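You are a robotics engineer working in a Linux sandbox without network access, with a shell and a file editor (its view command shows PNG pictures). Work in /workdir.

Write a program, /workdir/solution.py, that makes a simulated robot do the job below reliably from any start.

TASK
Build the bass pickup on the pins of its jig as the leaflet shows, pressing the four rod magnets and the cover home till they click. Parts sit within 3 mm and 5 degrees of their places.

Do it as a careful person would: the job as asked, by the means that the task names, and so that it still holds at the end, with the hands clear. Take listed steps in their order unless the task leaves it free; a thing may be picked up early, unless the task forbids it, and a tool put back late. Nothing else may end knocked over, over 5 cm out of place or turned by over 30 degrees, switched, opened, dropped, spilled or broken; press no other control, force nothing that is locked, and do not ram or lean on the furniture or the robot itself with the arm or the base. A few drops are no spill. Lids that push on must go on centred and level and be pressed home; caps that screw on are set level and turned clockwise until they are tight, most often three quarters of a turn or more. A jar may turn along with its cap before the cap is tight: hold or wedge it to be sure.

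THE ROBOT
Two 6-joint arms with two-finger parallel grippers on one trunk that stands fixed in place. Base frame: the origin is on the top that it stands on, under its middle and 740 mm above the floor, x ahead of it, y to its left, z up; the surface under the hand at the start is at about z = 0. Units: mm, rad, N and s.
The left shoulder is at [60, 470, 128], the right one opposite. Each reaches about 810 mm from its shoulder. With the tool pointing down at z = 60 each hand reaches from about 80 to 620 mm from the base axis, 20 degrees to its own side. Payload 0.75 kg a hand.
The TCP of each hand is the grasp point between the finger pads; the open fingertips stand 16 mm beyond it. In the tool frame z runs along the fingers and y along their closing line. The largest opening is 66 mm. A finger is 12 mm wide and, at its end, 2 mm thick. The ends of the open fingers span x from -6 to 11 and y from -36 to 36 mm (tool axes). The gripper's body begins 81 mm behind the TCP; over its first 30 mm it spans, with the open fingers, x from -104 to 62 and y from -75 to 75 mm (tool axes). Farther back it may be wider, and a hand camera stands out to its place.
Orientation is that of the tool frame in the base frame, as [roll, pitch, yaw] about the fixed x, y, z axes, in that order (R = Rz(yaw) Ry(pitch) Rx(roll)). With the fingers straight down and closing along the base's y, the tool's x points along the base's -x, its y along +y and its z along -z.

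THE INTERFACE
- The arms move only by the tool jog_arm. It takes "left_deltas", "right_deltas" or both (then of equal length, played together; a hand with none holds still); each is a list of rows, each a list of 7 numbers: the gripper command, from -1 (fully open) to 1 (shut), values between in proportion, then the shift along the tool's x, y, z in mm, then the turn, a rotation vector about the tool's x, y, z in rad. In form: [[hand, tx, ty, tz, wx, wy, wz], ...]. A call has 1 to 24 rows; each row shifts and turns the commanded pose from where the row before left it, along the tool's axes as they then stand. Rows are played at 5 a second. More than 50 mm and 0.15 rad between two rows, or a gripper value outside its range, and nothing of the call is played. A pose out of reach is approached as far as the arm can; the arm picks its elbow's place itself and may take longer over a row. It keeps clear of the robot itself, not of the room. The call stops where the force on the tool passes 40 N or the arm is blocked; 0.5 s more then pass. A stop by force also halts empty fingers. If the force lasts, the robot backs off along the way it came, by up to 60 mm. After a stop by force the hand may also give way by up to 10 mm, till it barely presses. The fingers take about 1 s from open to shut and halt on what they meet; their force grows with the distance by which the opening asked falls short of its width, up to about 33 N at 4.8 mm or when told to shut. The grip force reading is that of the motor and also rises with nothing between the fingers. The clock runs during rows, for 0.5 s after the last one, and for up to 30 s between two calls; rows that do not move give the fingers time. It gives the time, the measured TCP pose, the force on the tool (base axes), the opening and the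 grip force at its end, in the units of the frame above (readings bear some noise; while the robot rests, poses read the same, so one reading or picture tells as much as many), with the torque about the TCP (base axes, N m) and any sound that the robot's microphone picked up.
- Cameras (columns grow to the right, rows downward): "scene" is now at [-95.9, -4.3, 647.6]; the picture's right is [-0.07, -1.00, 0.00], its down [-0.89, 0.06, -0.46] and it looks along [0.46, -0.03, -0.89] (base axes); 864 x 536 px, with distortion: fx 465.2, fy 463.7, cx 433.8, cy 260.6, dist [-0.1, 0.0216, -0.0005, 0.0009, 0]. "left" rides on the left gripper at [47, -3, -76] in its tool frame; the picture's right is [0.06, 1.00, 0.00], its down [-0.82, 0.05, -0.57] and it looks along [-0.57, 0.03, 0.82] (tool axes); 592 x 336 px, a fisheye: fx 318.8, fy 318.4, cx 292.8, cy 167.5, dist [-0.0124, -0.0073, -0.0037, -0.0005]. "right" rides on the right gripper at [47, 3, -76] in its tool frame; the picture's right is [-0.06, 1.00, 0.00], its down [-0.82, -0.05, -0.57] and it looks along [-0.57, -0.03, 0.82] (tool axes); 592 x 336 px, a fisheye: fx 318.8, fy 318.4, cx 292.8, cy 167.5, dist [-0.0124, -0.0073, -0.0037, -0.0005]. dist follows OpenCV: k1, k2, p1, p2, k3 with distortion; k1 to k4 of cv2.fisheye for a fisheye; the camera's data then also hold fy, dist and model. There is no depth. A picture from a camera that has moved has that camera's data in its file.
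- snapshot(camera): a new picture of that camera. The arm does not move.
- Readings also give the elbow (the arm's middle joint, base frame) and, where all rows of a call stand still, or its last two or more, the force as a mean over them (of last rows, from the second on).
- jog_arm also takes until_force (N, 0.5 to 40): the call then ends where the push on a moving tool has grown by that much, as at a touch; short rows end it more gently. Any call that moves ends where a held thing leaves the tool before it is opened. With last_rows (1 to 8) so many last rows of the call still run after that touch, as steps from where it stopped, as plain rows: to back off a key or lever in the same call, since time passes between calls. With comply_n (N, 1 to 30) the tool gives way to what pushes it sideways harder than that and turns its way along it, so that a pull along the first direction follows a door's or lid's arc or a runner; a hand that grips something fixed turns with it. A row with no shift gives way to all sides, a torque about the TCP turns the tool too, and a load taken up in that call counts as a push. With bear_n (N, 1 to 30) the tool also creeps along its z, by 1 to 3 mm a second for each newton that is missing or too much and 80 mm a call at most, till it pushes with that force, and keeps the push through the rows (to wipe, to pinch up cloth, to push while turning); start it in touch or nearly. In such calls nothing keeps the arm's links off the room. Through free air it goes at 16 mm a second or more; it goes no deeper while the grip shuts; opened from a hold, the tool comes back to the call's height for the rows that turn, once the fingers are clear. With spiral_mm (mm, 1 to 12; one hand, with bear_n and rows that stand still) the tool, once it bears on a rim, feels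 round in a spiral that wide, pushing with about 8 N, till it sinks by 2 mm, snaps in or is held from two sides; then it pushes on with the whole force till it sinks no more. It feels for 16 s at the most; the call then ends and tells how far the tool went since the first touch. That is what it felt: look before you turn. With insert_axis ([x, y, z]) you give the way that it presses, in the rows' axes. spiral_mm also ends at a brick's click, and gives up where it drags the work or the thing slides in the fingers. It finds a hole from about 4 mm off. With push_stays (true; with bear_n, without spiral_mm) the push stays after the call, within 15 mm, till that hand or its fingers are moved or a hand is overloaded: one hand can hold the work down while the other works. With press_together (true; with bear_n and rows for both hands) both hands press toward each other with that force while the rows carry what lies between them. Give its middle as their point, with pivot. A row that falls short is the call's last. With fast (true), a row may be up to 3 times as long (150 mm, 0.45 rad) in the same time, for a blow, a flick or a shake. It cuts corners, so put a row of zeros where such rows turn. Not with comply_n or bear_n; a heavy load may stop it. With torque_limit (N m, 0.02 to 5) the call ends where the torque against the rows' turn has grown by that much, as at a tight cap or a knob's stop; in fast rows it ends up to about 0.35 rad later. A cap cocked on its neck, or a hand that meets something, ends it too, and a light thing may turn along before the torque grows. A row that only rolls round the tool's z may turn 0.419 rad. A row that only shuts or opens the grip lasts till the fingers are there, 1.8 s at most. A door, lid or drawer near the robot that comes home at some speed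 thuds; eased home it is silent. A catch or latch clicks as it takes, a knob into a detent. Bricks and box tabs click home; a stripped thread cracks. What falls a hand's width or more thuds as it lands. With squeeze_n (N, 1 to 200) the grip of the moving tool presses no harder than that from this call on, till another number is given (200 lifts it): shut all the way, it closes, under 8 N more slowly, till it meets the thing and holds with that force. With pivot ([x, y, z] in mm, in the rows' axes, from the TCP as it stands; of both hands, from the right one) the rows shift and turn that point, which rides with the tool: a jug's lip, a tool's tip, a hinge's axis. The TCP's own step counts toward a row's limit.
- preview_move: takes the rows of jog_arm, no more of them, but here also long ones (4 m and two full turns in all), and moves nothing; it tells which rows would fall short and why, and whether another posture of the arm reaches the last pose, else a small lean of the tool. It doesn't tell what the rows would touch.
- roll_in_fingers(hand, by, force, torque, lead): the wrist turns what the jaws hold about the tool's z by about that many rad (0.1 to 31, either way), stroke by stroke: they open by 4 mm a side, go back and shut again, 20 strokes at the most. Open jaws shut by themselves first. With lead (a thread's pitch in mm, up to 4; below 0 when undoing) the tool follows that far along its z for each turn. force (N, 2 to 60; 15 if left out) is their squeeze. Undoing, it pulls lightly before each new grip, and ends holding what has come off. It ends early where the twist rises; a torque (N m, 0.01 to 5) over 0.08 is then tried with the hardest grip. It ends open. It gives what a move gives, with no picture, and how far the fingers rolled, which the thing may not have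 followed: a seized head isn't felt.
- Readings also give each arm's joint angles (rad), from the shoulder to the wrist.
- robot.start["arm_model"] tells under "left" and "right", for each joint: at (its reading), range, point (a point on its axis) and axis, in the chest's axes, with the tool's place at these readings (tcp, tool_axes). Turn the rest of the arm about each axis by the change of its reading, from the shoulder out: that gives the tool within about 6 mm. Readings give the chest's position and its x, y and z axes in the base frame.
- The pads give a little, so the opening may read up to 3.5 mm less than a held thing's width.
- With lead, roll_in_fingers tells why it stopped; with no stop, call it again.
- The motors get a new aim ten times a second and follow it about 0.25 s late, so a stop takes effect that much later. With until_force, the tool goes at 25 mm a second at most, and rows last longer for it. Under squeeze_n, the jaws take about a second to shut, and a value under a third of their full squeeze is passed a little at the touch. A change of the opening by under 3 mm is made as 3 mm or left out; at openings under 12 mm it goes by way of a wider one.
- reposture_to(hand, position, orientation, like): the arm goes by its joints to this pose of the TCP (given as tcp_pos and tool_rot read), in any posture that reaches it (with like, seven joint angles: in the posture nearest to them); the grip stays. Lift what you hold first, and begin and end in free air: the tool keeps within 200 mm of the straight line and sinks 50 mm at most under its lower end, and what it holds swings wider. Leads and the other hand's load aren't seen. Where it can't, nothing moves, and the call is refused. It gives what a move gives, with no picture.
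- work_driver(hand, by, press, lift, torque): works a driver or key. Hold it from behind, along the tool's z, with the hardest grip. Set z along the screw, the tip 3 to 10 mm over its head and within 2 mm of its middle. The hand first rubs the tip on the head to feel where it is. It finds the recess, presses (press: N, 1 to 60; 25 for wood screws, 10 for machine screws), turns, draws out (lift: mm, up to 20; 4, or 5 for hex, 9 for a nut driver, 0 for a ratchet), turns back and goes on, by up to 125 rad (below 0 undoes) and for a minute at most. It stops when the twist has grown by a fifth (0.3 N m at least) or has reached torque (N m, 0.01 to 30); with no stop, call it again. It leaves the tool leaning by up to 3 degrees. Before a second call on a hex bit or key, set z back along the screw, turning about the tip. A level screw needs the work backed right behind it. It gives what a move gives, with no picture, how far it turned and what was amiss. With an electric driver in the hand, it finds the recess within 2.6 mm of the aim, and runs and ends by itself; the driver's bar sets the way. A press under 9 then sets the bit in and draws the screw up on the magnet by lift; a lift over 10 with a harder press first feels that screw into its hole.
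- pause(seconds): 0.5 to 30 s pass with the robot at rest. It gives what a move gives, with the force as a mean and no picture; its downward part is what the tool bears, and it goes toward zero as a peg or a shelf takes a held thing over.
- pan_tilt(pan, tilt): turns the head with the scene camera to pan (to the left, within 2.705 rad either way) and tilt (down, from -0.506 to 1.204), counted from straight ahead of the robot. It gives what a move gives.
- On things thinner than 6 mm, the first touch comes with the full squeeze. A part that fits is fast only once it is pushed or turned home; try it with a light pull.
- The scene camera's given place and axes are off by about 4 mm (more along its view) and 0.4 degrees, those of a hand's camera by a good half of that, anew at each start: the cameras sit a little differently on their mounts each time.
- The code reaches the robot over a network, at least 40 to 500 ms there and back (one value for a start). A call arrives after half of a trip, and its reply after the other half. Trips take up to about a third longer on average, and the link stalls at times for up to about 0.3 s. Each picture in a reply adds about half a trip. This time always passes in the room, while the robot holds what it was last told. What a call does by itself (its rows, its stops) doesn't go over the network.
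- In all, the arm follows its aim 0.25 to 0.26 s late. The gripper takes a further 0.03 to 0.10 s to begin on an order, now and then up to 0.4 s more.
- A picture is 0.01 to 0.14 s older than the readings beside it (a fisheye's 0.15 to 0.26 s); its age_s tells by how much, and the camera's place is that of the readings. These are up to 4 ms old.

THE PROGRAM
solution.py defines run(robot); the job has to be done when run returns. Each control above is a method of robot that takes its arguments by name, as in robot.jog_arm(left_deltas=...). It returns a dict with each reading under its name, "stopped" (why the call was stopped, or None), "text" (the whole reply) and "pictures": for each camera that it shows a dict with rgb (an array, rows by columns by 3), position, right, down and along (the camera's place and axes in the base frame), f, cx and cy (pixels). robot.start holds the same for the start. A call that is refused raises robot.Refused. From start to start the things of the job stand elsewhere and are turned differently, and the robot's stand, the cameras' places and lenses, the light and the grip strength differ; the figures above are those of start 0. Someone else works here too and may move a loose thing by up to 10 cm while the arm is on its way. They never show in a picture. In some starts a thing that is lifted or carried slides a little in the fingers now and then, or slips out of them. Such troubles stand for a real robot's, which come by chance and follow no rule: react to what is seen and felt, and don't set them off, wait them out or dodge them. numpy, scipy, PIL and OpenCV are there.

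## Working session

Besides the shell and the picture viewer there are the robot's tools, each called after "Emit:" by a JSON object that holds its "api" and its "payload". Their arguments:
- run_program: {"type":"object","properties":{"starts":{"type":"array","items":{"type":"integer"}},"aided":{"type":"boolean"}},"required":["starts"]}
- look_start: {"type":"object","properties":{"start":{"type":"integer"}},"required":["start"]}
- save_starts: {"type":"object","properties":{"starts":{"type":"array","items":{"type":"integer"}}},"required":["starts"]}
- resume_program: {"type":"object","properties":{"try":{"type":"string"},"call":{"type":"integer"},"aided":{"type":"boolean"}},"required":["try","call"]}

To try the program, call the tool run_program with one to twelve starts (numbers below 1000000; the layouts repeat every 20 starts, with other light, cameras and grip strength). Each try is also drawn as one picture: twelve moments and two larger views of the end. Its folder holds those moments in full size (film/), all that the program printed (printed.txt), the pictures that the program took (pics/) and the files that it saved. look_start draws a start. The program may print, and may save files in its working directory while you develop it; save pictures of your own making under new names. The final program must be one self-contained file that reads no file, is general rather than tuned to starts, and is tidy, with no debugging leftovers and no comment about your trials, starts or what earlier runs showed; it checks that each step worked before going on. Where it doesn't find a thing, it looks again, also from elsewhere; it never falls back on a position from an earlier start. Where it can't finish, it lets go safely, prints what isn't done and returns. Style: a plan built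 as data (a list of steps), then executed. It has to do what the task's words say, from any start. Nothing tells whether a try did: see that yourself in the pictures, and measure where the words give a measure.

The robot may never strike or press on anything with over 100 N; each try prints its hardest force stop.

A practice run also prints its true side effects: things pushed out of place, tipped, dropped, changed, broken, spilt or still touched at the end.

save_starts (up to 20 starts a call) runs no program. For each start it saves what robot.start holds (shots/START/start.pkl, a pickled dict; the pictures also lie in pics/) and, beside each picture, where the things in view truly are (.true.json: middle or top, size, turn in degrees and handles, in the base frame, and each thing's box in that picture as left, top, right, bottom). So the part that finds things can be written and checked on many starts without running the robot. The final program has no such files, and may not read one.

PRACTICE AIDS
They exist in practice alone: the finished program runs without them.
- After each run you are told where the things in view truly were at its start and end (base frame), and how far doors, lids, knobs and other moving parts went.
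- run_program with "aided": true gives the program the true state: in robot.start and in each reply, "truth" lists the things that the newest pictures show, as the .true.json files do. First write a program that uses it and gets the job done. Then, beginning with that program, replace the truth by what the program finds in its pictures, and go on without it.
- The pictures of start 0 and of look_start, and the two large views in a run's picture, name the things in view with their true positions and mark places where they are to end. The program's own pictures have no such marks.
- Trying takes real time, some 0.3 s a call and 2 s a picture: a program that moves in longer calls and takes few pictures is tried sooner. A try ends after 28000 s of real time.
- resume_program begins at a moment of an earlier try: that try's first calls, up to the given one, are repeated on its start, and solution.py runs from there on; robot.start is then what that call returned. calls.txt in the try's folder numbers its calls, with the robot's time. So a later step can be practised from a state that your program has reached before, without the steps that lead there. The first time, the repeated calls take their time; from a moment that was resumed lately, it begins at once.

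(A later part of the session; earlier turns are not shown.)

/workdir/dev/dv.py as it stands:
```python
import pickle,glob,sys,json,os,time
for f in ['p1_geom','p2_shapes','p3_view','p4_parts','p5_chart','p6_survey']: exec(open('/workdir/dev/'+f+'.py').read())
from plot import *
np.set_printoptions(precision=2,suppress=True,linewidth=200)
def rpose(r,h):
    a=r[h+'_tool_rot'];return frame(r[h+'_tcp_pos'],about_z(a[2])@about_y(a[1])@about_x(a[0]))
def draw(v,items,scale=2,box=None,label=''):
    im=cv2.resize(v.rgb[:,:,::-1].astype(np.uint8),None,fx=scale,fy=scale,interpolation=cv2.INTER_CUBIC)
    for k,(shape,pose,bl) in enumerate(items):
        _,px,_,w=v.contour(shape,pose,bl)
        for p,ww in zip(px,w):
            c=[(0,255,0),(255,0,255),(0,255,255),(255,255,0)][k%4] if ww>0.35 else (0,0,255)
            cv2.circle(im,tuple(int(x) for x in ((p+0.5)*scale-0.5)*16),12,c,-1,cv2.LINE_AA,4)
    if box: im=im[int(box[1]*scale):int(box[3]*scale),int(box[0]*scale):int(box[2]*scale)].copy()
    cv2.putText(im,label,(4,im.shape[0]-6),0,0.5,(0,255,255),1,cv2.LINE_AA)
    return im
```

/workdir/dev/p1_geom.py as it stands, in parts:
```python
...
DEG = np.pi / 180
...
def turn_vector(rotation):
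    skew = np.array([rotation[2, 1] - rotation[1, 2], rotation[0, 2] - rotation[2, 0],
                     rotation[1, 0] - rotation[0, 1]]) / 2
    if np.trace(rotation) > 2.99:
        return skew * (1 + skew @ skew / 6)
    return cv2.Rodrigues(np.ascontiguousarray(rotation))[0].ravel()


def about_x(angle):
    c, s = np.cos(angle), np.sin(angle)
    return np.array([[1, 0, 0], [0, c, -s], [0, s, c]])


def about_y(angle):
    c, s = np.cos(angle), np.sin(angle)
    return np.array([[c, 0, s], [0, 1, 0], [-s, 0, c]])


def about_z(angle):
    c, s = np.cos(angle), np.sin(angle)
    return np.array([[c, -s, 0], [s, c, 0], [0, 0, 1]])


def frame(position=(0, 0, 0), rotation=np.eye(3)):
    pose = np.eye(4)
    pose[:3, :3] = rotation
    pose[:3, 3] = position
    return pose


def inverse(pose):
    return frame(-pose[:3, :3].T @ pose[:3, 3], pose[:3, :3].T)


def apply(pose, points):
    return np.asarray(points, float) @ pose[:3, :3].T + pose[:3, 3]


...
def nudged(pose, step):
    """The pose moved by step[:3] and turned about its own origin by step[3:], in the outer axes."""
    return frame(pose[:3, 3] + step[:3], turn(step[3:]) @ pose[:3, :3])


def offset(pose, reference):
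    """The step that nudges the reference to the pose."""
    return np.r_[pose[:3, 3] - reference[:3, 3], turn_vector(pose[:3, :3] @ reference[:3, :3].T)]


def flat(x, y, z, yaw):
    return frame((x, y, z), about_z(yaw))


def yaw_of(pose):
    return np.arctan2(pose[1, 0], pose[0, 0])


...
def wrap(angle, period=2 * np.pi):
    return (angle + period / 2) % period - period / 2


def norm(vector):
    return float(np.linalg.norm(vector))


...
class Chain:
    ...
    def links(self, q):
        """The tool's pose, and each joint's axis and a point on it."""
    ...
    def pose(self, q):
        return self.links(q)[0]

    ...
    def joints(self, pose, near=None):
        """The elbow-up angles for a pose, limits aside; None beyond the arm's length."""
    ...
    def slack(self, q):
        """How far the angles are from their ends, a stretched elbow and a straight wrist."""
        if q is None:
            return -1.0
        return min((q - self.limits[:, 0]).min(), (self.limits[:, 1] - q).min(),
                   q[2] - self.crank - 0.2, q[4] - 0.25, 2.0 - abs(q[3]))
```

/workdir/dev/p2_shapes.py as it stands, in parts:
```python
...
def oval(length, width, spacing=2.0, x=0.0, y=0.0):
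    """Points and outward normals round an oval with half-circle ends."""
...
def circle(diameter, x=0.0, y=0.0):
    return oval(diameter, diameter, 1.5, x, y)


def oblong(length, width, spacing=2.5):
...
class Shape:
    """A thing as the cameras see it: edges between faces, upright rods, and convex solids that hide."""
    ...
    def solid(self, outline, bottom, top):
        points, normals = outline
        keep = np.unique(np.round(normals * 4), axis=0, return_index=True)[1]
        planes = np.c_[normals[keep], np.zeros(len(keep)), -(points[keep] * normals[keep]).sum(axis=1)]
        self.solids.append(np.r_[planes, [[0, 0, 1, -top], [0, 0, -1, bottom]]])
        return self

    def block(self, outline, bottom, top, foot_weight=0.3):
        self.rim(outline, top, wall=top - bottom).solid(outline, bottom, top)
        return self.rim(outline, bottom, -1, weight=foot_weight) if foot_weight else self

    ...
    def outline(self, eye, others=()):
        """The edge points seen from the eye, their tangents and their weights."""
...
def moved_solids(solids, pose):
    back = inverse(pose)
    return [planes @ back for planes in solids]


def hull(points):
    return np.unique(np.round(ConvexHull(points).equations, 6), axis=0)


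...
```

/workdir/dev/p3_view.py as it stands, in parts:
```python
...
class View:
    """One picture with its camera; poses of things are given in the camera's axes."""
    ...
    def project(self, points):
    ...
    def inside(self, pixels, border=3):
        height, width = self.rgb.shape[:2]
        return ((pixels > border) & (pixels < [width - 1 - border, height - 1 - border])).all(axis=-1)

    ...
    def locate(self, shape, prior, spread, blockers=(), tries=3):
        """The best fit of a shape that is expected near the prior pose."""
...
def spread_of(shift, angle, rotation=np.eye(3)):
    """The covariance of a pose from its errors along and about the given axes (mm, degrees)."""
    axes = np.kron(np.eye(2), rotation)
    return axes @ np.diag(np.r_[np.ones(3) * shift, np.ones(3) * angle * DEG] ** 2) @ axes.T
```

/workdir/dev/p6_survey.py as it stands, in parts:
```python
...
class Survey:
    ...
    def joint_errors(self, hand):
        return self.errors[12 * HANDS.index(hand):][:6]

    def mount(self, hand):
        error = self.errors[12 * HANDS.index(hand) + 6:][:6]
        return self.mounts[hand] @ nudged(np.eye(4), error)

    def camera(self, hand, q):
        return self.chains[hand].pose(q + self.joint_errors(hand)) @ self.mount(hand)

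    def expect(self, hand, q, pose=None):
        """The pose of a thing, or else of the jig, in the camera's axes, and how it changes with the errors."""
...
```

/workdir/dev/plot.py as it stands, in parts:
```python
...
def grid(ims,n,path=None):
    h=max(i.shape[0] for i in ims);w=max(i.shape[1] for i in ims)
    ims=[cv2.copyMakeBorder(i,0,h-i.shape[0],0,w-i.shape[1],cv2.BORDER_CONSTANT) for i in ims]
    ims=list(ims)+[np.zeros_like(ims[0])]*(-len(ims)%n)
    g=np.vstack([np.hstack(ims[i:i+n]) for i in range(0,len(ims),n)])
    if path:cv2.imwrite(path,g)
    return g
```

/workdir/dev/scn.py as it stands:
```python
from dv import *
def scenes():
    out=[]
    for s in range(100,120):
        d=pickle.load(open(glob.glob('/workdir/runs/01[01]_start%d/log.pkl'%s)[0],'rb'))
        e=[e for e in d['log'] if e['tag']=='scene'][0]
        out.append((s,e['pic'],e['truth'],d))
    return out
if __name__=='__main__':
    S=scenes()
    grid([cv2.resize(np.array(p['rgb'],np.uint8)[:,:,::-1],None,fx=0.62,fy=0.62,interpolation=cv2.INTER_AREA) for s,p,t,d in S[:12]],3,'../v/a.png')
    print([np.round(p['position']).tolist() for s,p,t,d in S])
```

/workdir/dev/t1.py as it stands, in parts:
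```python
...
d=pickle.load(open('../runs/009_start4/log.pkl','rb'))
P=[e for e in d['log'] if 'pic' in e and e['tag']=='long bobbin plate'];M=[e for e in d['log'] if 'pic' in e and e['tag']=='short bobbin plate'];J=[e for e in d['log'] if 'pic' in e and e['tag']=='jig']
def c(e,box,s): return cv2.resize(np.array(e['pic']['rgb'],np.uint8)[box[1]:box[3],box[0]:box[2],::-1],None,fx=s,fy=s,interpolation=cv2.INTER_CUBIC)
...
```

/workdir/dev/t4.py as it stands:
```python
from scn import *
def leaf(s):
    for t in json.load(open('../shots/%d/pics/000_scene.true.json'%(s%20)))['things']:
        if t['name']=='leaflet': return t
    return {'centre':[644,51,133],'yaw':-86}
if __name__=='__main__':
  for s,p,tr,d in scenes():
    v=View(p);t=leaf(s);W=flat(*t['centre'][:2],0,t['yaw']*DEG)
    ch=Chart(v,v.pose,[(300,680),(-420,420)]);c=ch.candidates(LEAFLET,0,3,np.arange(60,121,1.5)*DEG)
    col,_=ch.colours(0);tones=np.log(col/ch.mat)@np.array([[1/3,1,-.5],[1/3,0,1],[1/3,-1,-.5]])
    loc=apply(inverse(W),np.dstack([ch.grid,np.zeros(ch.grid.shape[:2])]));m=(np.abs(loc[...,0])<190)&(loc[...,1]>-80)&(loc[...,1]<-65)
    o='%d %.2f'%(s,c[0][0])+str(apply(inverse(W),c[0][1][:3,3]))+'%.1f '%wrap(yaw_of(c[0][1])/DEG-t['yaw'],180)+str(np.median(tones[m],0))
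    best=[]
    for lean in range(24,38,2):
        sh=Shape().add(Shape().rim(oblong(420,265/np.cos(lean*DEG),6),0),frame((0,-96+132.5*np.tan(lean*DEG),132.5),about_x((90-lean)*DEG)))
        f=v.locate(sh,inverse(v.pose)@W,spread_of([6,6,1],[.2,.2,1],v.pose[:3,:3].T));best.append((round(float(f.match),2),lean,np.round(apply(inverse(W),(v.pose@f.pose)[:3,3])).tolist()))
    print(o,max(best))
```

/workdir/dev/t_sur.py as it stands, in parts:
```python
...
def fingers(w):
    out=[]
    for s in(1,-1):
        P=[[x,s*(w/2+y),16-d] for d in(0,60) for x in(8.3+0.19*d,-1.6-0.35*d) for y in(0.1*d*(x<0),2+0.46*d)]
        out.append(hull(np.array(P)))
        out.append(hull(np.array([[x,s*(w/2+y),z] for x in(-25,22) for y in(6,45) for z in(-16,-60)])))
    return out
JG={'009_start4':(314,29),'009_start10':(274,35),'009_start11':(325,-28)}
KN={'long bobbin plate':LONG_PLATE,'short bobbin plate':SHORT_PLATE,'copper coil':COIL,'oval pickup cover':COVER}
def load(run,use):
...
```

View /workdir/v/a.png

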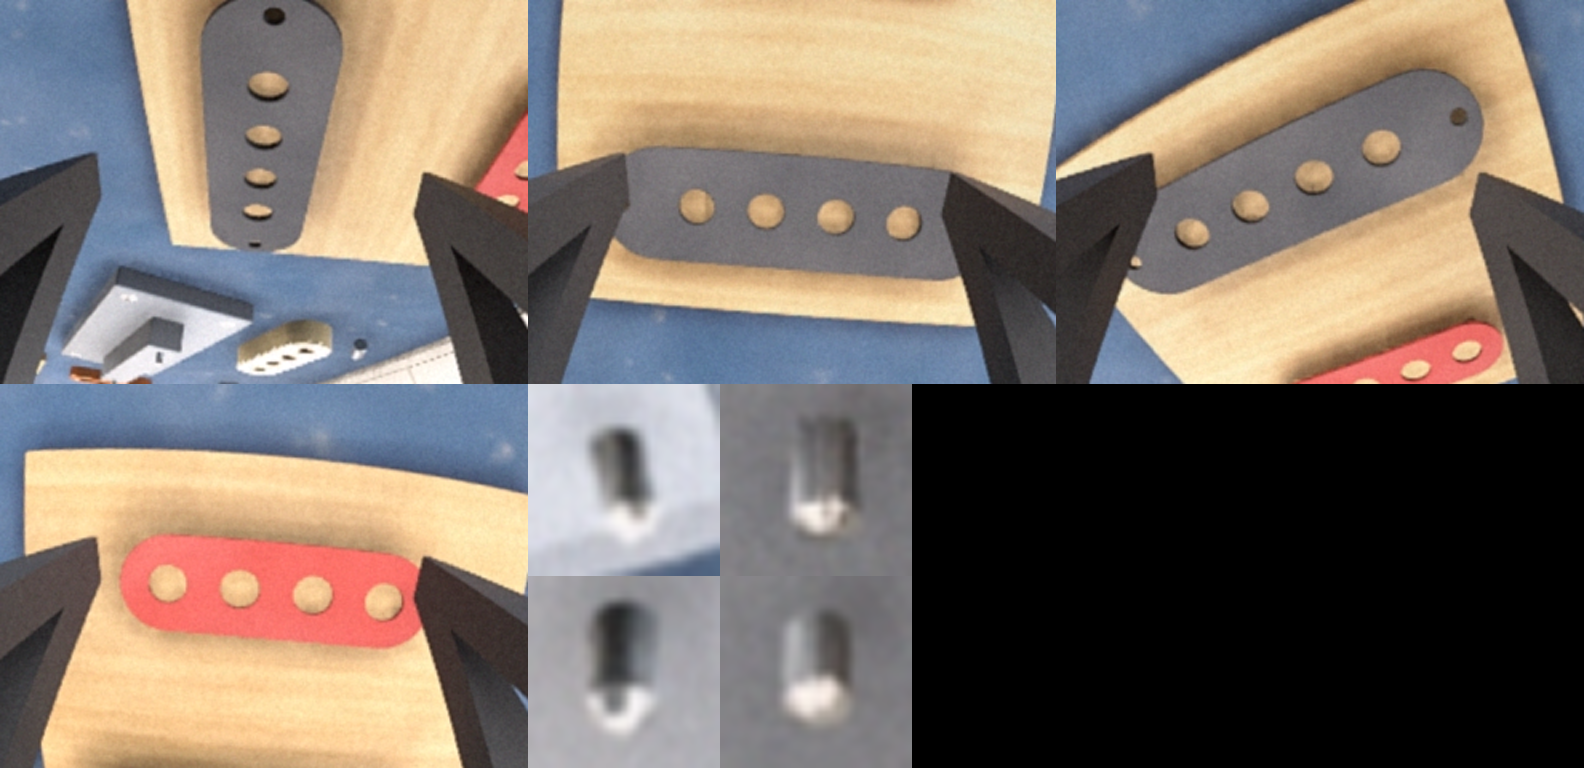

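```bash
cd /workdir/dev; cat > t5.py <<'EOF'
from t_sur import *
for run in JG:
    d,S,ch,mo=load(run,None);tr={t['name']:t for t in [e for e in d['log'] if e['tag']=='scene'][0]['truth']}
    for tag,n,mk,rng in(('long bobbin plate','ribbed parts board',lambda z:Shape().block(oblong(150,150),0,z,0.1),range(4,14,2)),('magnet rack','magnet rack',lambda z:Shape().block(oblong(150,50),0,z,0.1),range(4,12,2))):
        o=[]
        for e in d['log']:
            if 'pic' in e and e['tag']==tag:
                h=e['h'];v=View(e['pic']);q=ch[h].joints(v.pose@inverse(mo[h]));t=tr[n];W=flat(*t['centre'][:2],0,t['yaw']*DEG)
                pr,ra=S.expect(h,q,W);f=v.locate(mk(7),pr,spread_of(5,1),moved_solids(fingers(66),inverse(S.mount(h))))
                if f.match>0.5:o.append((S.camera(h,q)@f.pose)[2,3]+7)
        print(run,n,np.array(o))
    if run=='009_start4':
        E=[e for e in d['log'] if 'pic' in e and e['tag']=='magnet rack'];best=[]
        for L in(132,136,140):
          for Wd in(24,26,28):
            for z in(6,8):
              sh=Shape().block(oblong(150,50),0,z,0.1).block(oblong(L,Wd),z,13,0);m=0
              for e in E:
                h=e['h'];v=View(e['pic']);q=ch[h].joints(v.pose@inverse(mo[h]));t=tr['magnet rack'];W=flat(*t['centre'][:2],0,t['yaw']*DEG)
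                m+=v.locate(sh,S.expect(h,q,W)[0],spread_of(5,1),moved_solids(fingers(66),inverse(S.mount(h)))).match
              best.append((round(m/len(E),2),L,Wd,z))
        print(sorted(best)[-4:])
EOF
python3 t5.py
```

```text
009_start4 ribbed parts board [8.16 7.86 8.26 8.09 7.82 8.02]
009_start4 magnet rack [7.93 7.68 7.75 7.85 8.06 7.79]
[(np.float64(0.88), 140, 26, 6), (np.float64(0.92), 132, 26, 8), (np.float64(0.92), 136, 26, 8), (np.float64(0.96), 140, 26, 8)]
009_start10 ribbed parts board [8.33 7.92 8.6  8.22 8.13 8.45]
009_start10 magnet rack [8.49 8.38 8.45 8.26 8.47 8.59]
009_start11 ribbed parts board [7.87 7.63 7.81 7.86 7.8  7.39]
009_start11 magnet rack [7.67 7.44 7.5  7.36 7.6  7.31]
```

```bash
cd /workdir/dev; cat > p4_parts.py <<'EOF'


# ---------------------------------------------------------------- the things on the bench

PITCH = 19.0
HOLES = [(k - 1.5) * PITCH for k in range(4)]
PINS = [-50.0, 50.0]
BAR_TOP, PIN_TOP, RIB_TOP = 30.0, 38.0, 16.0
MAGNET_WIDTH, MAGNET_LENGTH = 9.5, 19.0


class Kind:
    """A flat-topped thing, its origin under its middle and x along its length.

    A paint is a brightness, warmth and greenness against the mat's, then a tolerance for each."""

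    def __init__(self, name, size, paints, rounded=True, holes=(), bite=0.0):
        self.name, self.paints, self.holes, self.bite = name, np.array(paints), holes, bite
        self.length, self.width, self.height = size
        self.outline = (oval if rounded else oblong)(self.length, self.width)
        self.yaws = np.arange(0, 180, 7.5) * DEG
        self.lying = np.eye(4)
        self.shape = Shape().block(self.outline, 0, self.height)
        for hole in holes:
            self.shape.rim(hole, self.height, hole=True, wall=2)


def row_of_holes(diameter):
    return [circle(diameter, x) for x in HOLES]


LONG_PLATE = Kind("long plate", (112, 32, 2), [(-0.2, 0.45, 0, 0.25, 0.18, 0.1)], bite=-4.0,
                  holes=row_of_holes(9.5) + [circle(4.3, x) for x in PINS])
SHORT_PLATE = Kind("short plate", (83, 26, 2), [(0, 1.3, -0.32, 0.3, 0.35, 0.14)], bite=-3.0,
                   holes=row_of_holes(9.9))
COIL = Kind("coil", (82, 24.8, 11), [(0.3, 1.6, 0, 0.5, 0.4, 0.14), (1.0, 0.95, 0.08, 0.3, 0.3, 0.1)], bite=3.0,
            holes=[oval(69, 11.8)])
COVER = Kind("cover", (88.7, 31.8, 15), [(0.9, 0.66, 0.06, 0.25, 0.16, 0.1)], bite=4.0, holes=row_of_holes(10.2))

MAGNET = Kind("magnet", (MAGNET_LENGTH, MAGNET_WIDTH - 1.5, 6), [(0.75, 0.4, 0, 0.4, 0.17, 0.08)], rounded=False)
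MAGNET.lying = frame((0, 0, MAGNET_WIDTH / 2), about_y(np.pi / 2))
MAGNET.shape = Shape().rod(MAGNET_WIDTH, 0, 0, 0.8 - MAGNET_LENGTH / 2, MAGNET_LENGTH / 2 - 0.8)
MAGNET.shape.solid(circle(MAGNET_WIDTH), -MAGNET_LENGTH / 2, MAGNET_LENGTH / 2)
for end in (-1, 1):
    MAGNET.shape.rim(circle(MAGNET_WIDTH - 0.6), end * (MAGNET_LENGTH / 2 - 0.3), end)

WOOD = [(0.45, 0.95, 0.06, 0.25, 0.2, 0.1)]
BOARD = Kind("parts board", (150, 150, 8), WOOD, rounded=False)
RACK = Kind("magnet rack", (150, 50, 8), WOOD, rounded=False)
RACK.shape.block(oblong(140, 26), RACK.height, 13, 0)

LEAFLET = Kind("leaflet", (430, 60, 0), [(0.7, 0.53, 0.01, 0.3, 0.15, 0.08)], rounded=False)
LEAFLET.yaws = np.arange(-135, -44, 3) * DEG
LEAFLET.shape = Shape().add(Shape().rim(oblong(420, 306, 6), 0), frame((0, 46.5, 132.5), about_x(60 * DEG)))
LEAFLET.shape.solids = [hull([(x, y, z) for x in (-222, 222) for y, z in ((-45, 0), (117, 280), (175, 280), (175, 0))])]

JIG = Kind("jig", (169.6, 79.6, 11.9), [(0.3, 0.38, 0, 0.7, 0.12, 0.07)], rounded=False)
JIG.shape.block(oblong(115.4, 19.8), JIG.height, BAR_TOP, 0)
for pin in PINS:
    JIG.shape.rod(3.8, pin, 0, BAR_TOP + 0.5, PIN_TOP - 2).solid(circle(3.8, pin), BAR_TOP, PIN_TOP)
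    for side in (-29, 29):
        JIG.shape.rim(circle(8.6, np.sign(pin) * 74, side), JIG.height + 0.3, weight=0.5)
EOF
cat > p5_chart.py <<'EOF'


class Chart:
    """A picture laid out on the bench as seen from above, in which things are sought by paint and outline."""

    STEP = 2.0
    TONES = np.array([[1 / 3, 1, -0.5], [1 / 3, 0, 1], [1 / 3, -1, -0.5]])

    def __init__(self, view, camera, bounds):
        self.view, self.camera = view, camera
        self.grid = np.stack(np.meshgrid(*[np.arange(*span, self.STEP) for span in bounds], indexing="ij"), axis=-1)
        colours, seen = self.colours(0.0)
        blue = seen & (colours[..., 2] > 1.15 * colours[..., 0]) & (colours[..., 2] > colours[..., 1])
        self.mat = np.median(colours[blue] if blue.sum() > 500 else colours.reshape(-1, 3), axis=0)

    def colours(self, height):
        points = apply(inverse(self.camera), np.dstack([self.grid, np.full(self.grid.shape[:2], height)]))
        pixels = self.view.project(points)
        return self.view.colours(pixels, self.view.rgb) + 4, self.view.inside(pixels, 0) & (points[..., 2] > 0)

    def likeness(self, paints, height):
        colours, seen = self.colours(height)
        tones = np.log(colours / self.mat) @ self.TONES
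        misfit = np.min([(((tones - paint[:3]) / paint[3:]) ** 2).sum(axis=2) for paint in paints], axis=0)
        return np.float32(seen / (1 + misfit ** 2 / 9))

    def stencil(self, kind, yaw):
        """Weights that sum to one on the thing's face and to minus one round about it."""
        half = int(np.hypot(kind.length, kind.width) / 2 / self.STEP) + 7
        fine = np.zeros((3 * (2 * half + 1),) * 2, np.uint8)
        for (points, _), value in [(kind.outline, 255)] + [(hole, 0) for hole in kind.holes]:
            corners = (points @ about_z(yaw)[:2, :2].T / self.STEP + half) * 3 + 1
            cv2.fillConvexPoly(fine, cv2.convexHull(np.int32(corners[:, ::-1] * 16)), value, cv2.LINE_8, 4)
        face = cv2.resize(fine, None, fx=1 / 3, fy=1 / 3, interpolation=cv2.INTER_AREA) / 255
        around = (ndimage.distance_transform_edt(face < 0.5) < 4.5) & (face < 0.1)
        return np.float32(face / face.sum() - around / around.sum())

    def candidates(self, kind, base, count):
        """The best scores and poses for a thing that lies on something of the given height."""
        likeness = self.likeness(kind.paints, base + kind.height)
        scores = np.array([cv2.filter2D(likeness, -1, self.stencil(kind, yaw), borderType=cv2.BORDER_REPLICATE)
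                           for yaw in kind.yaws])
        best = scores.max(axis=0)
        peaks = np.argwhere((best == ndimage.maximum_filter(best, 9)) & (best > 0.1))
        peaks = sorted(map(tuple, peaks), key=lambda at: -best[at])[:count]
        return [(float(best[at]), flat(*self.grid[at], base, kind.yaws[scores[:, at[0], at[1]].argmax()]) @ kind.lying)
                for at in peaks]

    def find(self, kind, base=0.0, count=4):
        """The candidates with their edges fitted, as merit and pose, the best first."""
        spread = spread_of([4, 4, 0.3], [0.1, 0.1, 4], self.camera[:3, :3].T)
        found = []
        for score, pose in self.candidates(kind, base, count):
            prior = inverse(self.camera) @ pose
            if kind is MAGNET:
                found.append((score, pose))
            else:
                fit = self.view.locate(kind.shape, prior, spread, tries=1)
                found.append((np.sqrt(score) * fit.match, self.camera @ fit.pose))
        return sorted(found, key=lambda entry: -entry[0])
EOF
cat > t_find.py <<'EOF'
from t4 import *
NM={'long bobbin plate':(LONG_PLATE,16),'short bobbin plate':(SHORT_PLATE,16),'copper coil':(COIL,0),'oval pickup cover':(COVER,0),'ribbed parts board':(BOARD,0),'magnet rack':(RACK,0)}
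for s,p,tr,d in scenes():
    t0=time.time();v=View(p);ch=Chart(v,v.pose,[(0,680),(-520,520)]);T={t['name']:t for t in tr}
    o='%d'%s
    for n,(k,b) in NM.items():
        c=ch.find(k,b);t=T[n];e=[norm(P[:2,3]-t['centre'][:2]) for sc,P in c]
        far=[sc for (sc,P),x in zip(c,e) if x>40]
        o+='|%s %.0f/%.0f %2.0f %+2.0f'%(n[:2],100*c[0][0],100*far[0] if far else 0,e[0],wrap(yaw_of(c[0][1])/DEG-t['yaw'],90 if k is BOARD else 180))
    c=ch.find(JIG);o+='|J %.0f/%.0f'%(100*c[0][0],100*max([0]+[sc for sc,P in c if norm(P[:2,3]-c[0][1][:2,3])>90]))+' %.0f %.0f %.0f'%(*c[0][1][:2,3],yaw_of(c[0][1])/DEG)
    c=ch.find(LEAFLET);t=leaf(s);W=flat(*t['centre'][:2],0,t['yaw']*DEG);o+='|L %.0f %.0f %.0f'%(100*c[0][0],*apply(inverse(W),c[0][1][:3,3])[:2])
    print(o,'%.1fs'%(time.time()-t0))
EOF
python3 t_find.py
```

```text
100|lo 80/33  4 -1|sh 81/0  5 -1|co 71/27  5 -0|ov 85/0  5 +1|ri 71/28  5 -0|ma 66/37  7 -0|J 74/16 365 -69 90|L 0 -1 -67 2.5s
101|lo 77/35  4 -1|sh 82/29  5 -1|co 80/20  4 +1|ov 87/0  2 -0|ri 67/0  4 -1|ma 63/39  1 -0|J 72/11 272 -71 90|L 0 -4 -59 2.4s
102|lo 73/32 11 +1|sh 80/0 11 +1|co 80/37 11 -1|ov 88/0 12 -1|ri 67/31 11 +1|ma 67/42 12 -0|J 75/12 379 87 90|L 0 -5 -54 2.4s
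103|lo 80/33  7 +1|sh 83/0  7 +1|co 78/27  2 +1|ov 90/0  4 +1|ri 70/29  7 +1|ma 77/37  3 +1|J 80/19 267 -73 91|L 0 4 -68 2.4s
104|lo 78/14  2 +0|sh 83/0  2 +0|co 82/39  2 -0|ov 91/0  2 +0|ri 78/29  2 +0|ma 70/45  2 -0|J 74/28 320 28 90|L 0 -1 -63 2.4s
105|lo 78/37  6 -1|sh 81/28  7 -1|co 73/33  6 -0|ov 83/20  7 +1|ri 67/28  7 -0|ma 64/37  4 -0|J 71/13 225 33 90|L 0 7 -57 2.4s
106|lo 79/36  4 +0|sh 81/29  4 +1|co 79/33  3 -0|ov 86/0  3 -0|ri 56/23  4 +0|ma 63/35  3 -0|J 72/12 217 -22 90|L 0 6 -67 2.4s
107|lo 78/35  2 -0|sh 82/0  2 -0|co 83/37  5 +0|ov 87/0  7 -0|ri 59/29  3 -0|ma 61/43  5 -0|J 63/25 270 33 90|L 0 -3 -66 2.5s
108|lo 74/26  7 +0|sh 82/0  8 +0|co 76/34  6 +0|ov 88/27  6 +0|ri 62/28  8 +0|ma 67/35  5 +0|J 66/7 324 -15 90|L 0 -11 -56 2.5s
109|lo 78/26  0 -0|sh 83/0  2 -0|co 70/30  2 -0|ov 85/0  4 +1|ri 65/26  1 -0|ma 67/37  3 +0|J 72/30 368 -68 90|L 0 2 -65 2.5s
110|lo 82/35  5 +0|sh 81/0  6 +0|co 81/37  5 +0|ov 89/0  8 -0|ri 62/0  4 +0|ma 66/39  8 +0|J 69/9 266 36 90|L 0 -6 -69 2.6s
111|lo 77/10 15 +0|sh 81/29 16 -0|co 84/31 13 +0|ov 83/0 11 +0|ri 52/25 17 +0|ma 67/34 12 +0|J 72/8 329 -10 90|L 0 -7 -49 2.6s
112|lo 74/22  8 -0|sh 84/30  9 -0|co 85/38  7 +1|ov 88/22  8 +1|ri 67/26  9 -0|ma 64/35  7 +0|J 73/22 263 26 90|L 0 0 -74 2.6s
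113|lo 76/29  2 +0|sh 82/0  3 -0|co 80/36  4 +1|ov 85/25  6 +1|ri 74/29  2 +0|ma 63/40  4 -0|J 71/12 371 -66 90|L 0 -2 -60 2.7s
114|lo 77/34 11 +0|sh 84/0 11 +0|co 79/32 10 -0|ov 86/25 10 -0|ri 69/29 12 +0|ma 65/38  9 -0|J 76/24 329 -15 90|L 0 -1 -52 2.5s
115|lo 76/34  3 -1|sh 82/0  2 -1|co 80/32  3 -1|ov 88/0  7 -0|ri 70/29  3 -1|ma 70/35  6 -0|J 74/22 268 -18 90|L 0 -3 -66 2.5s
116|lo 80/31  7 -0|sh 80/0  7 +0|co 83/37  6 +0|ov 90/0  8 +0|ri 69/0  7 +0|ma 63/38  8 -0|J 71/8 325 -15 90|L 0 -4 -60 2.5s
117|lo 77/30  6 +1|sh 86/0  6 +1|co 81/36  6 +0|ov 92/0  4 +0|ri 73/33  6 +1|ma 66/41  4 +0|J 79/10 371 36 90|L 0 -6 -60 2.5s
118|lo 76/35  3 -1|sh 82/0  2 +0|co 74/21  3 -1|ov 85/0  4 -1|ri 71/29  3 -0|ma 68/39  3 +0|J 76/15 322 -20 90|L 0 -0 -66 2.5s
119|lo 84/14  1 +0|sh 84/0  1 +0|co 66/26  1 -1|ov 76/28  2 -1|ri 65/29  1 +0|ma 71/38  2 -0|J 76/32 318 -70 90|L 0 -0 -66 2.5s
```

```bash
cd /workdir/dev; python3 - <<'EOF'
s=open('p4_parts.py').read()
s=s.replace('''LEAFLET.shape.solids = [hull([(x, y, z) for x in (-222, 222) for y, z in ((-45, 0), (117, 280), (175, 280), (175, 0))])]
''','''LEAFLET_ROOM = hull([(x, y, z) for x in (-222, 222) for y, z in ((-42, 0), (120, 280), (175, 280), (175, 0))])
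''')
open('p4_parts.py','w').write(s)
EOF
cat > p7_bench.py <<'EOF'


# ---------------------------------------------------------------- the bench and the room on it

FINGERTIP = 16.0
TIP_CORNERS = (-1.6, 8.3)
WIDEST = 66.0


def finger_section(back, opening, side):
    """The corners of a finger so many mm behind its tip, in the tool's axes."""
    return np.array([[x, side * (opening / 2 + y), FINGERTIP - back]
                     for x in (TIP_CORNERS[0] - 0.35 * back, TIP_CORNERS[1] + 0.19 * back)
                     for y in (0, 2 + 0.46 * back)])


def finger_solids(opening):
    """What the fingers hide from the hand's camera, in the tool's axes."""
    blades = [np.vstack([finger_section(back, opening, side) for back in (0, 60)]) for side in (-1, 1)]
    roots = [[(x, side * (opening / 2 + y), z) for x in (-25, 22) for y in (6, 45) for z in (-16, -60)]
             for side in (-1, 1)]
    return [hull(points) for points in blades + roots]


@lru_cache(maxsize=None)
def hand_balls(opening):
    """Balls that cover the hand, as rows of place and radius in the tool's axes."""
    rows = []
    for back in (0, 3, 6, 10, 15, 21, 28, 37, 48, 62, 78):
        for side in (-1, 1):
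            corners = finger_section(back, opening, side)
            points = np.r_[corners, (corners[:2] + corners[2:]) / 2]
            rows += [(*point, 1.5 + 0.1 * back) for point in points]
    rows += [(x, y, z, 10) for x in (-45, -10, 25, 55) for y in np.linspace(-75, 75, 7) for z in (-81, -111)]
    rows += [(x, y, z, 10) for y in (-22, 0, 22)
             for x, z in ((45, -72), (62, -78), (66, -100), (-65, -86), (-85, -90), (-104, -94), (-115, -118))]
    rows += [(0, 0, z, 55) for z in (-140, -170, -200)] + [(-70, 0, -135, 45)]
    return np.array(rows)


class Obstacles:
    """Convex solids, gathered to tell the room that balls have among them."""

    def __init__(self, solids):
        self.planes = np.float32(np.vstack(solids))
        self.starts = np.cumsum([0] + [len(planes) for planes in solids[:-1]])

    def gaps(self, points):
        heights = self.planes[:, :3] @ np.float32(points).T + self.planes[:, 3:]
        return np.maximum.reduceat(heights, self.starts).min(axis=0)

    def room(self, balls):
        return float((self.gaps(balls[:, :3]) - balls[:, 3]).min())


class Thing:
    """A thing with its pose and the covariance of that."""

    def __init__(self, kind, pose, spread=None):
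        self.kind, self.pose = kind, pose
        self.spread = spread_of([6, 6, 1], [1, 1, 10 if kind is MAGNET else 3]) if spread is None else spread

    def solids(self):
        return moved_solids([LEAFLET_ROOM] if self.kind is LEAFLET else self.kind.shape.solids, self.pose)


class Bench:
    """What lies about, and what is built on the jig so far."""

    def __init__(self, survey):
        self.survey = survey
        self.things = []
        self.built = []
        fixed = Shape().solid(circle(56), 0, 700).solid(circle(125), 0, 45)
        for chain in survey.chains.values():
            fixed.solid(circle(215, *chain.shoulder[:2]), 0, 25).solid(circle(135, *chain.shoulder[:2]), 0, 170)
        self.robot_solids = fixed.solids

    def all(self, kind):
        return [thing for thing in self.things if thing.kind is kind]

    def work(self):
        """The jig with what is built on it."""
        shape = Shape().add(JIG.shape, np.eye(4))
        for thing in self.built:
            shape.add(thing.kind.shape, thing.pose)
        return shape

    def solids(self, without=None):
        loose = [planes for thing in self.things if thing is not without for planes in thing.solids()]
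        return loose + moved_solids(self.work().solids, self.survey.jig)

    def obstacles(self, without=None):
        mat = np.array([[0, 0, 1, 4.0]])
        return Obstacles(self.solids(without) + self.robot_solids + [mat])
EOF
cat > p8_arm.py <<'EOF'


# ---------------------------------------------------------------- the arms

class Trouble(Exception):
    """A step did not go as planned."""


def tool_reading(reply, hand):
    roll, pitch, yaw = reply[hand + "_tool_rot"]
    return frame(reply[hand + "_tcp_pos"], about_z(yaw) @ about_y(pitch) @ about_x(roll))


class Arm:
    """One arm. Goals are true poses; the command and the readings are in the motors' own reckoning."""

    PARKED = np.array([0.0, -0.55, 1.9, 0.0, 1.6, 0.0])
    ROW_SHIFT, ROW_TURN, ROWS = 35.0, 0.13, 24

    def __init__(self, robot, hand, bench):
        self.robot, self.hand, self.bench, self.survey = robot, hand, bench, bench.survey
        self.chain = self.survey.chains[hand]
        self.reply = robot.start
        self.read = self.command = tool_reading(robot.start, hand)
        self.asked = WIDEST
        self.load = None
        self.parked = False

    @property
    def errors(self):
        return self.survey.joint_errors(self.hand)

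    @property
    def pose(self):
        return self.chain.pose(self.chain.joints(self.read) + self.errors)

    @property
    def opening(self):
        return self.reply[self.hand + "_opening"]

    @property
    def force(self):
        return np.array(self.reply.get(self.hand + "_mean force", self.reply[self.hand + "_ft_force"]))

    def angles(self, pose):
        """The motors' angles for a true pose, or None if it is out of reach."""
        q = self.chain.joints(pose)
        return None if q is None or self.chain.slack(q - self.errors) < 0 else q - self.errors

    def as_read(self, pose):
        q = self.angles(pose)
        if q is None:
            raise Trouble(f"the {self.hand} hand cannot reach its goal")
        return self.chain.pose(q)

    def balls(self, q, opening, load=None):
        """Balls that cover the hand, its load and the forearm at the motors' angles."""
        pose, _, points = self.chain.links(q + self.errors)
        rows = hand_balls(round(opening))
        if load:
            rows = np.r_[rows, np.insert(apply(load.pose, load.kind.shape.edges[::3, :3]), 3, 1.0, axis=1)]
        forearm = points[2] + np.outer(np.linspace(0.3, 1, 5), points[4] - points[2])
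        return np.r_[np.c_[apply(pose, rows[:, :3]), rows[:, 3]], np.insert(forearm, 3, 50.0, axis=1)]

    def rows(self, poses):
        grip = float(np.clip(1 - 2 * self.asked / WIDEST, -1, 1))
        steps = [inverse(before) @ pose for before, pose in zip([self.command] + poses, poses)]
        return [[grip, *step[:3, 3].tolist(), *turn_vector(step[:3, :3]).tolist()] for step in steps]

    def note(self, reply):
        self.reply, self.read = reply, tool_reading(reply, self.hand)

    def play(self, poses, **options):
        """Commands the poses in turn; tells why the arm stopped short, if it did."""
        self.parked = False
        for first in range(0, len(poses), self.ROWS):
            part = poses[first:first + self.ROWS]
            self.note(self.robot.jog_arm(**{self.hand + "_deltas": self.rows(part)}, **options))
            self.command = part[-1]
            reason = self.reply["stopped"] or next((key for key in self.reply if "out of reach" in key), None)
            if reason:
                self.command = self.read
                return reason
        return None

    def line(self, end, pace=1.0):
        """Poses from the command straight to the end."""
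        step = offset(end, self.command)
        count = int(max(norm(step[:3]) / self.ROW_SHIFT, norm(step[3:]) / self.ROW_TURN) / pace) + 1
        return [nudged(self.command, step * (i + 1) / count) for i in range(count)]

    def sweep(self, waypoints):
        """Joint angles along straight legs through the waypoints, one for each row."""
        path = []
        for start, end in zip(waypoints, waypoints[1:]):
            poses = [self.chain.pose(q) for q in np.linspace(start, end, 9)]
            steps = np.array([offset(after, before) for before, after in zip(poses, poses[1:])])
            count = 8 * max(np.linalg.norm(steps[:, :3], axis=1).max() / self.ROW_SHIFT,
                            np.linalg.norm(steps[:, 3:], axis=1).max() / self.ROW_TURN)
            path += list(np.linspace(start, end, int(count) + 2)[1:])
        return path

    def allows(self, poses):
        """Whether the robot itself would go through the poses."""
        some = poses[::-1][::-(-len(poses) // self.ROWS)][::-1]
        reply = self.robot.preview_move(**{self.hand + "_deltas": self.rows(some)})
        return not any("fall short" in key for key in reply)

    def routes(self, start, end):
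        """Waypoints between two postures, the shorter ways first."""
        def raised(q, by):
            return q + [0, -by, 0, 0, by, 0] if q[4] + by < 2 else q + [0, -by, 0, 0, 0, 0]
        yield [start, end]
        for by in (0.08, 0.2, 0.4):
            yield [start, raised(start, by), raised(end, by), end]
        for waist, shoulder, elbow in ((0.6, 0.0, 1.6), (0.5, -0.4, 1.8), (0.3, -0.6, 2.0)):
            for by in (0.1, 0.35):
                turns = [np.array([waist, shoulder, elbow, 0, 1.5, q[5]]) for q in (start, end)]
                yield [start, raised(start, by), *turns, raised(end, by), end]

    def travel(self, end, margin=14.0):
        """Goes to the motors' angles through free air."""
        start = self.chain.joints(self.command)
        obstacles = self.bench.obstacles()
        opening = self.load.kind.width if self.load else max(self.opening, self.asked)
        ends = [obstacles.room(self.balls(q, opening, self.load)) for q in (start, end)]
        for waypoints in self.routes(start, end):
            path = self.sweep(waypoints)
            near = np.linalg.norm(np.array(path)[:, None] - [start, end], axis=2)
            needs = np.minimum((ends + 25 * near - 2).min(axis=1), margin)
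            if all(self.chain.slack(q) > -0.02 and obstacles.room(self.balls(q, opening, self.load)) > need
                   for q, need in zip(path, needs)):
                poses = [self.chain.pose(q) for q in path]
                if self.allows(poses):
                    reason = self.play(poses + poses[-1:])
                    if reason:
                        raise Trouble(f"the {self.hand} arm was stopped on its way: {reason}")
                    return
        raise Trouble(f"the {self.hand} arm has no free way")

    def park(self):
        if not self.parked:
            self.travel(self.PARKED)
            self.parked = True

    def grip(self, opening, rest=5, **options):
        self.asked = opening
        self.play([self.command] * rest, **options)

    def nudge(self, step, pace=1.0, **options):
        poses = self.line(nudged(self.command, step), pace)
        reason = self.play(poses + poses[-1:], **options)
        if reason:
            raise Trouble(f"the {self.hand} arm was stopped: {reason}")

    def look(self):
        """A picture from the hand, and the motors' angles at that time."""
        view = View(self.robot.snapshot(camera=self.hand)["pictures"][self.hand])
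        return view, self.chain.joints(view.pose @ inverse(self.survey.mounts[self.hand]))

    def blockers(self):
        """What the fingers and their load hide, in the camera's axes."""
        solids = finger_solids(self.opening) + (self.load.solids() if self.load else [])
        return moved_solids(solids, inverse(self.survey.mount(self.hand)))
EOF
sed -i "s/'p6_survey'\]/'p6_survey','p7_bench','p8_arm']/" dv.py
sed -i '1s/^/from functools import lru_cache\n\n/' p1_geom.py; head -8 p1_geom.py
```

```text
from functools import lru_cache

import cv2
import numpy as np
from scipy import ndimage
from scipy.spatial import ConvexHull

UP = np.array([0.0, 0.0, 1.0])
```

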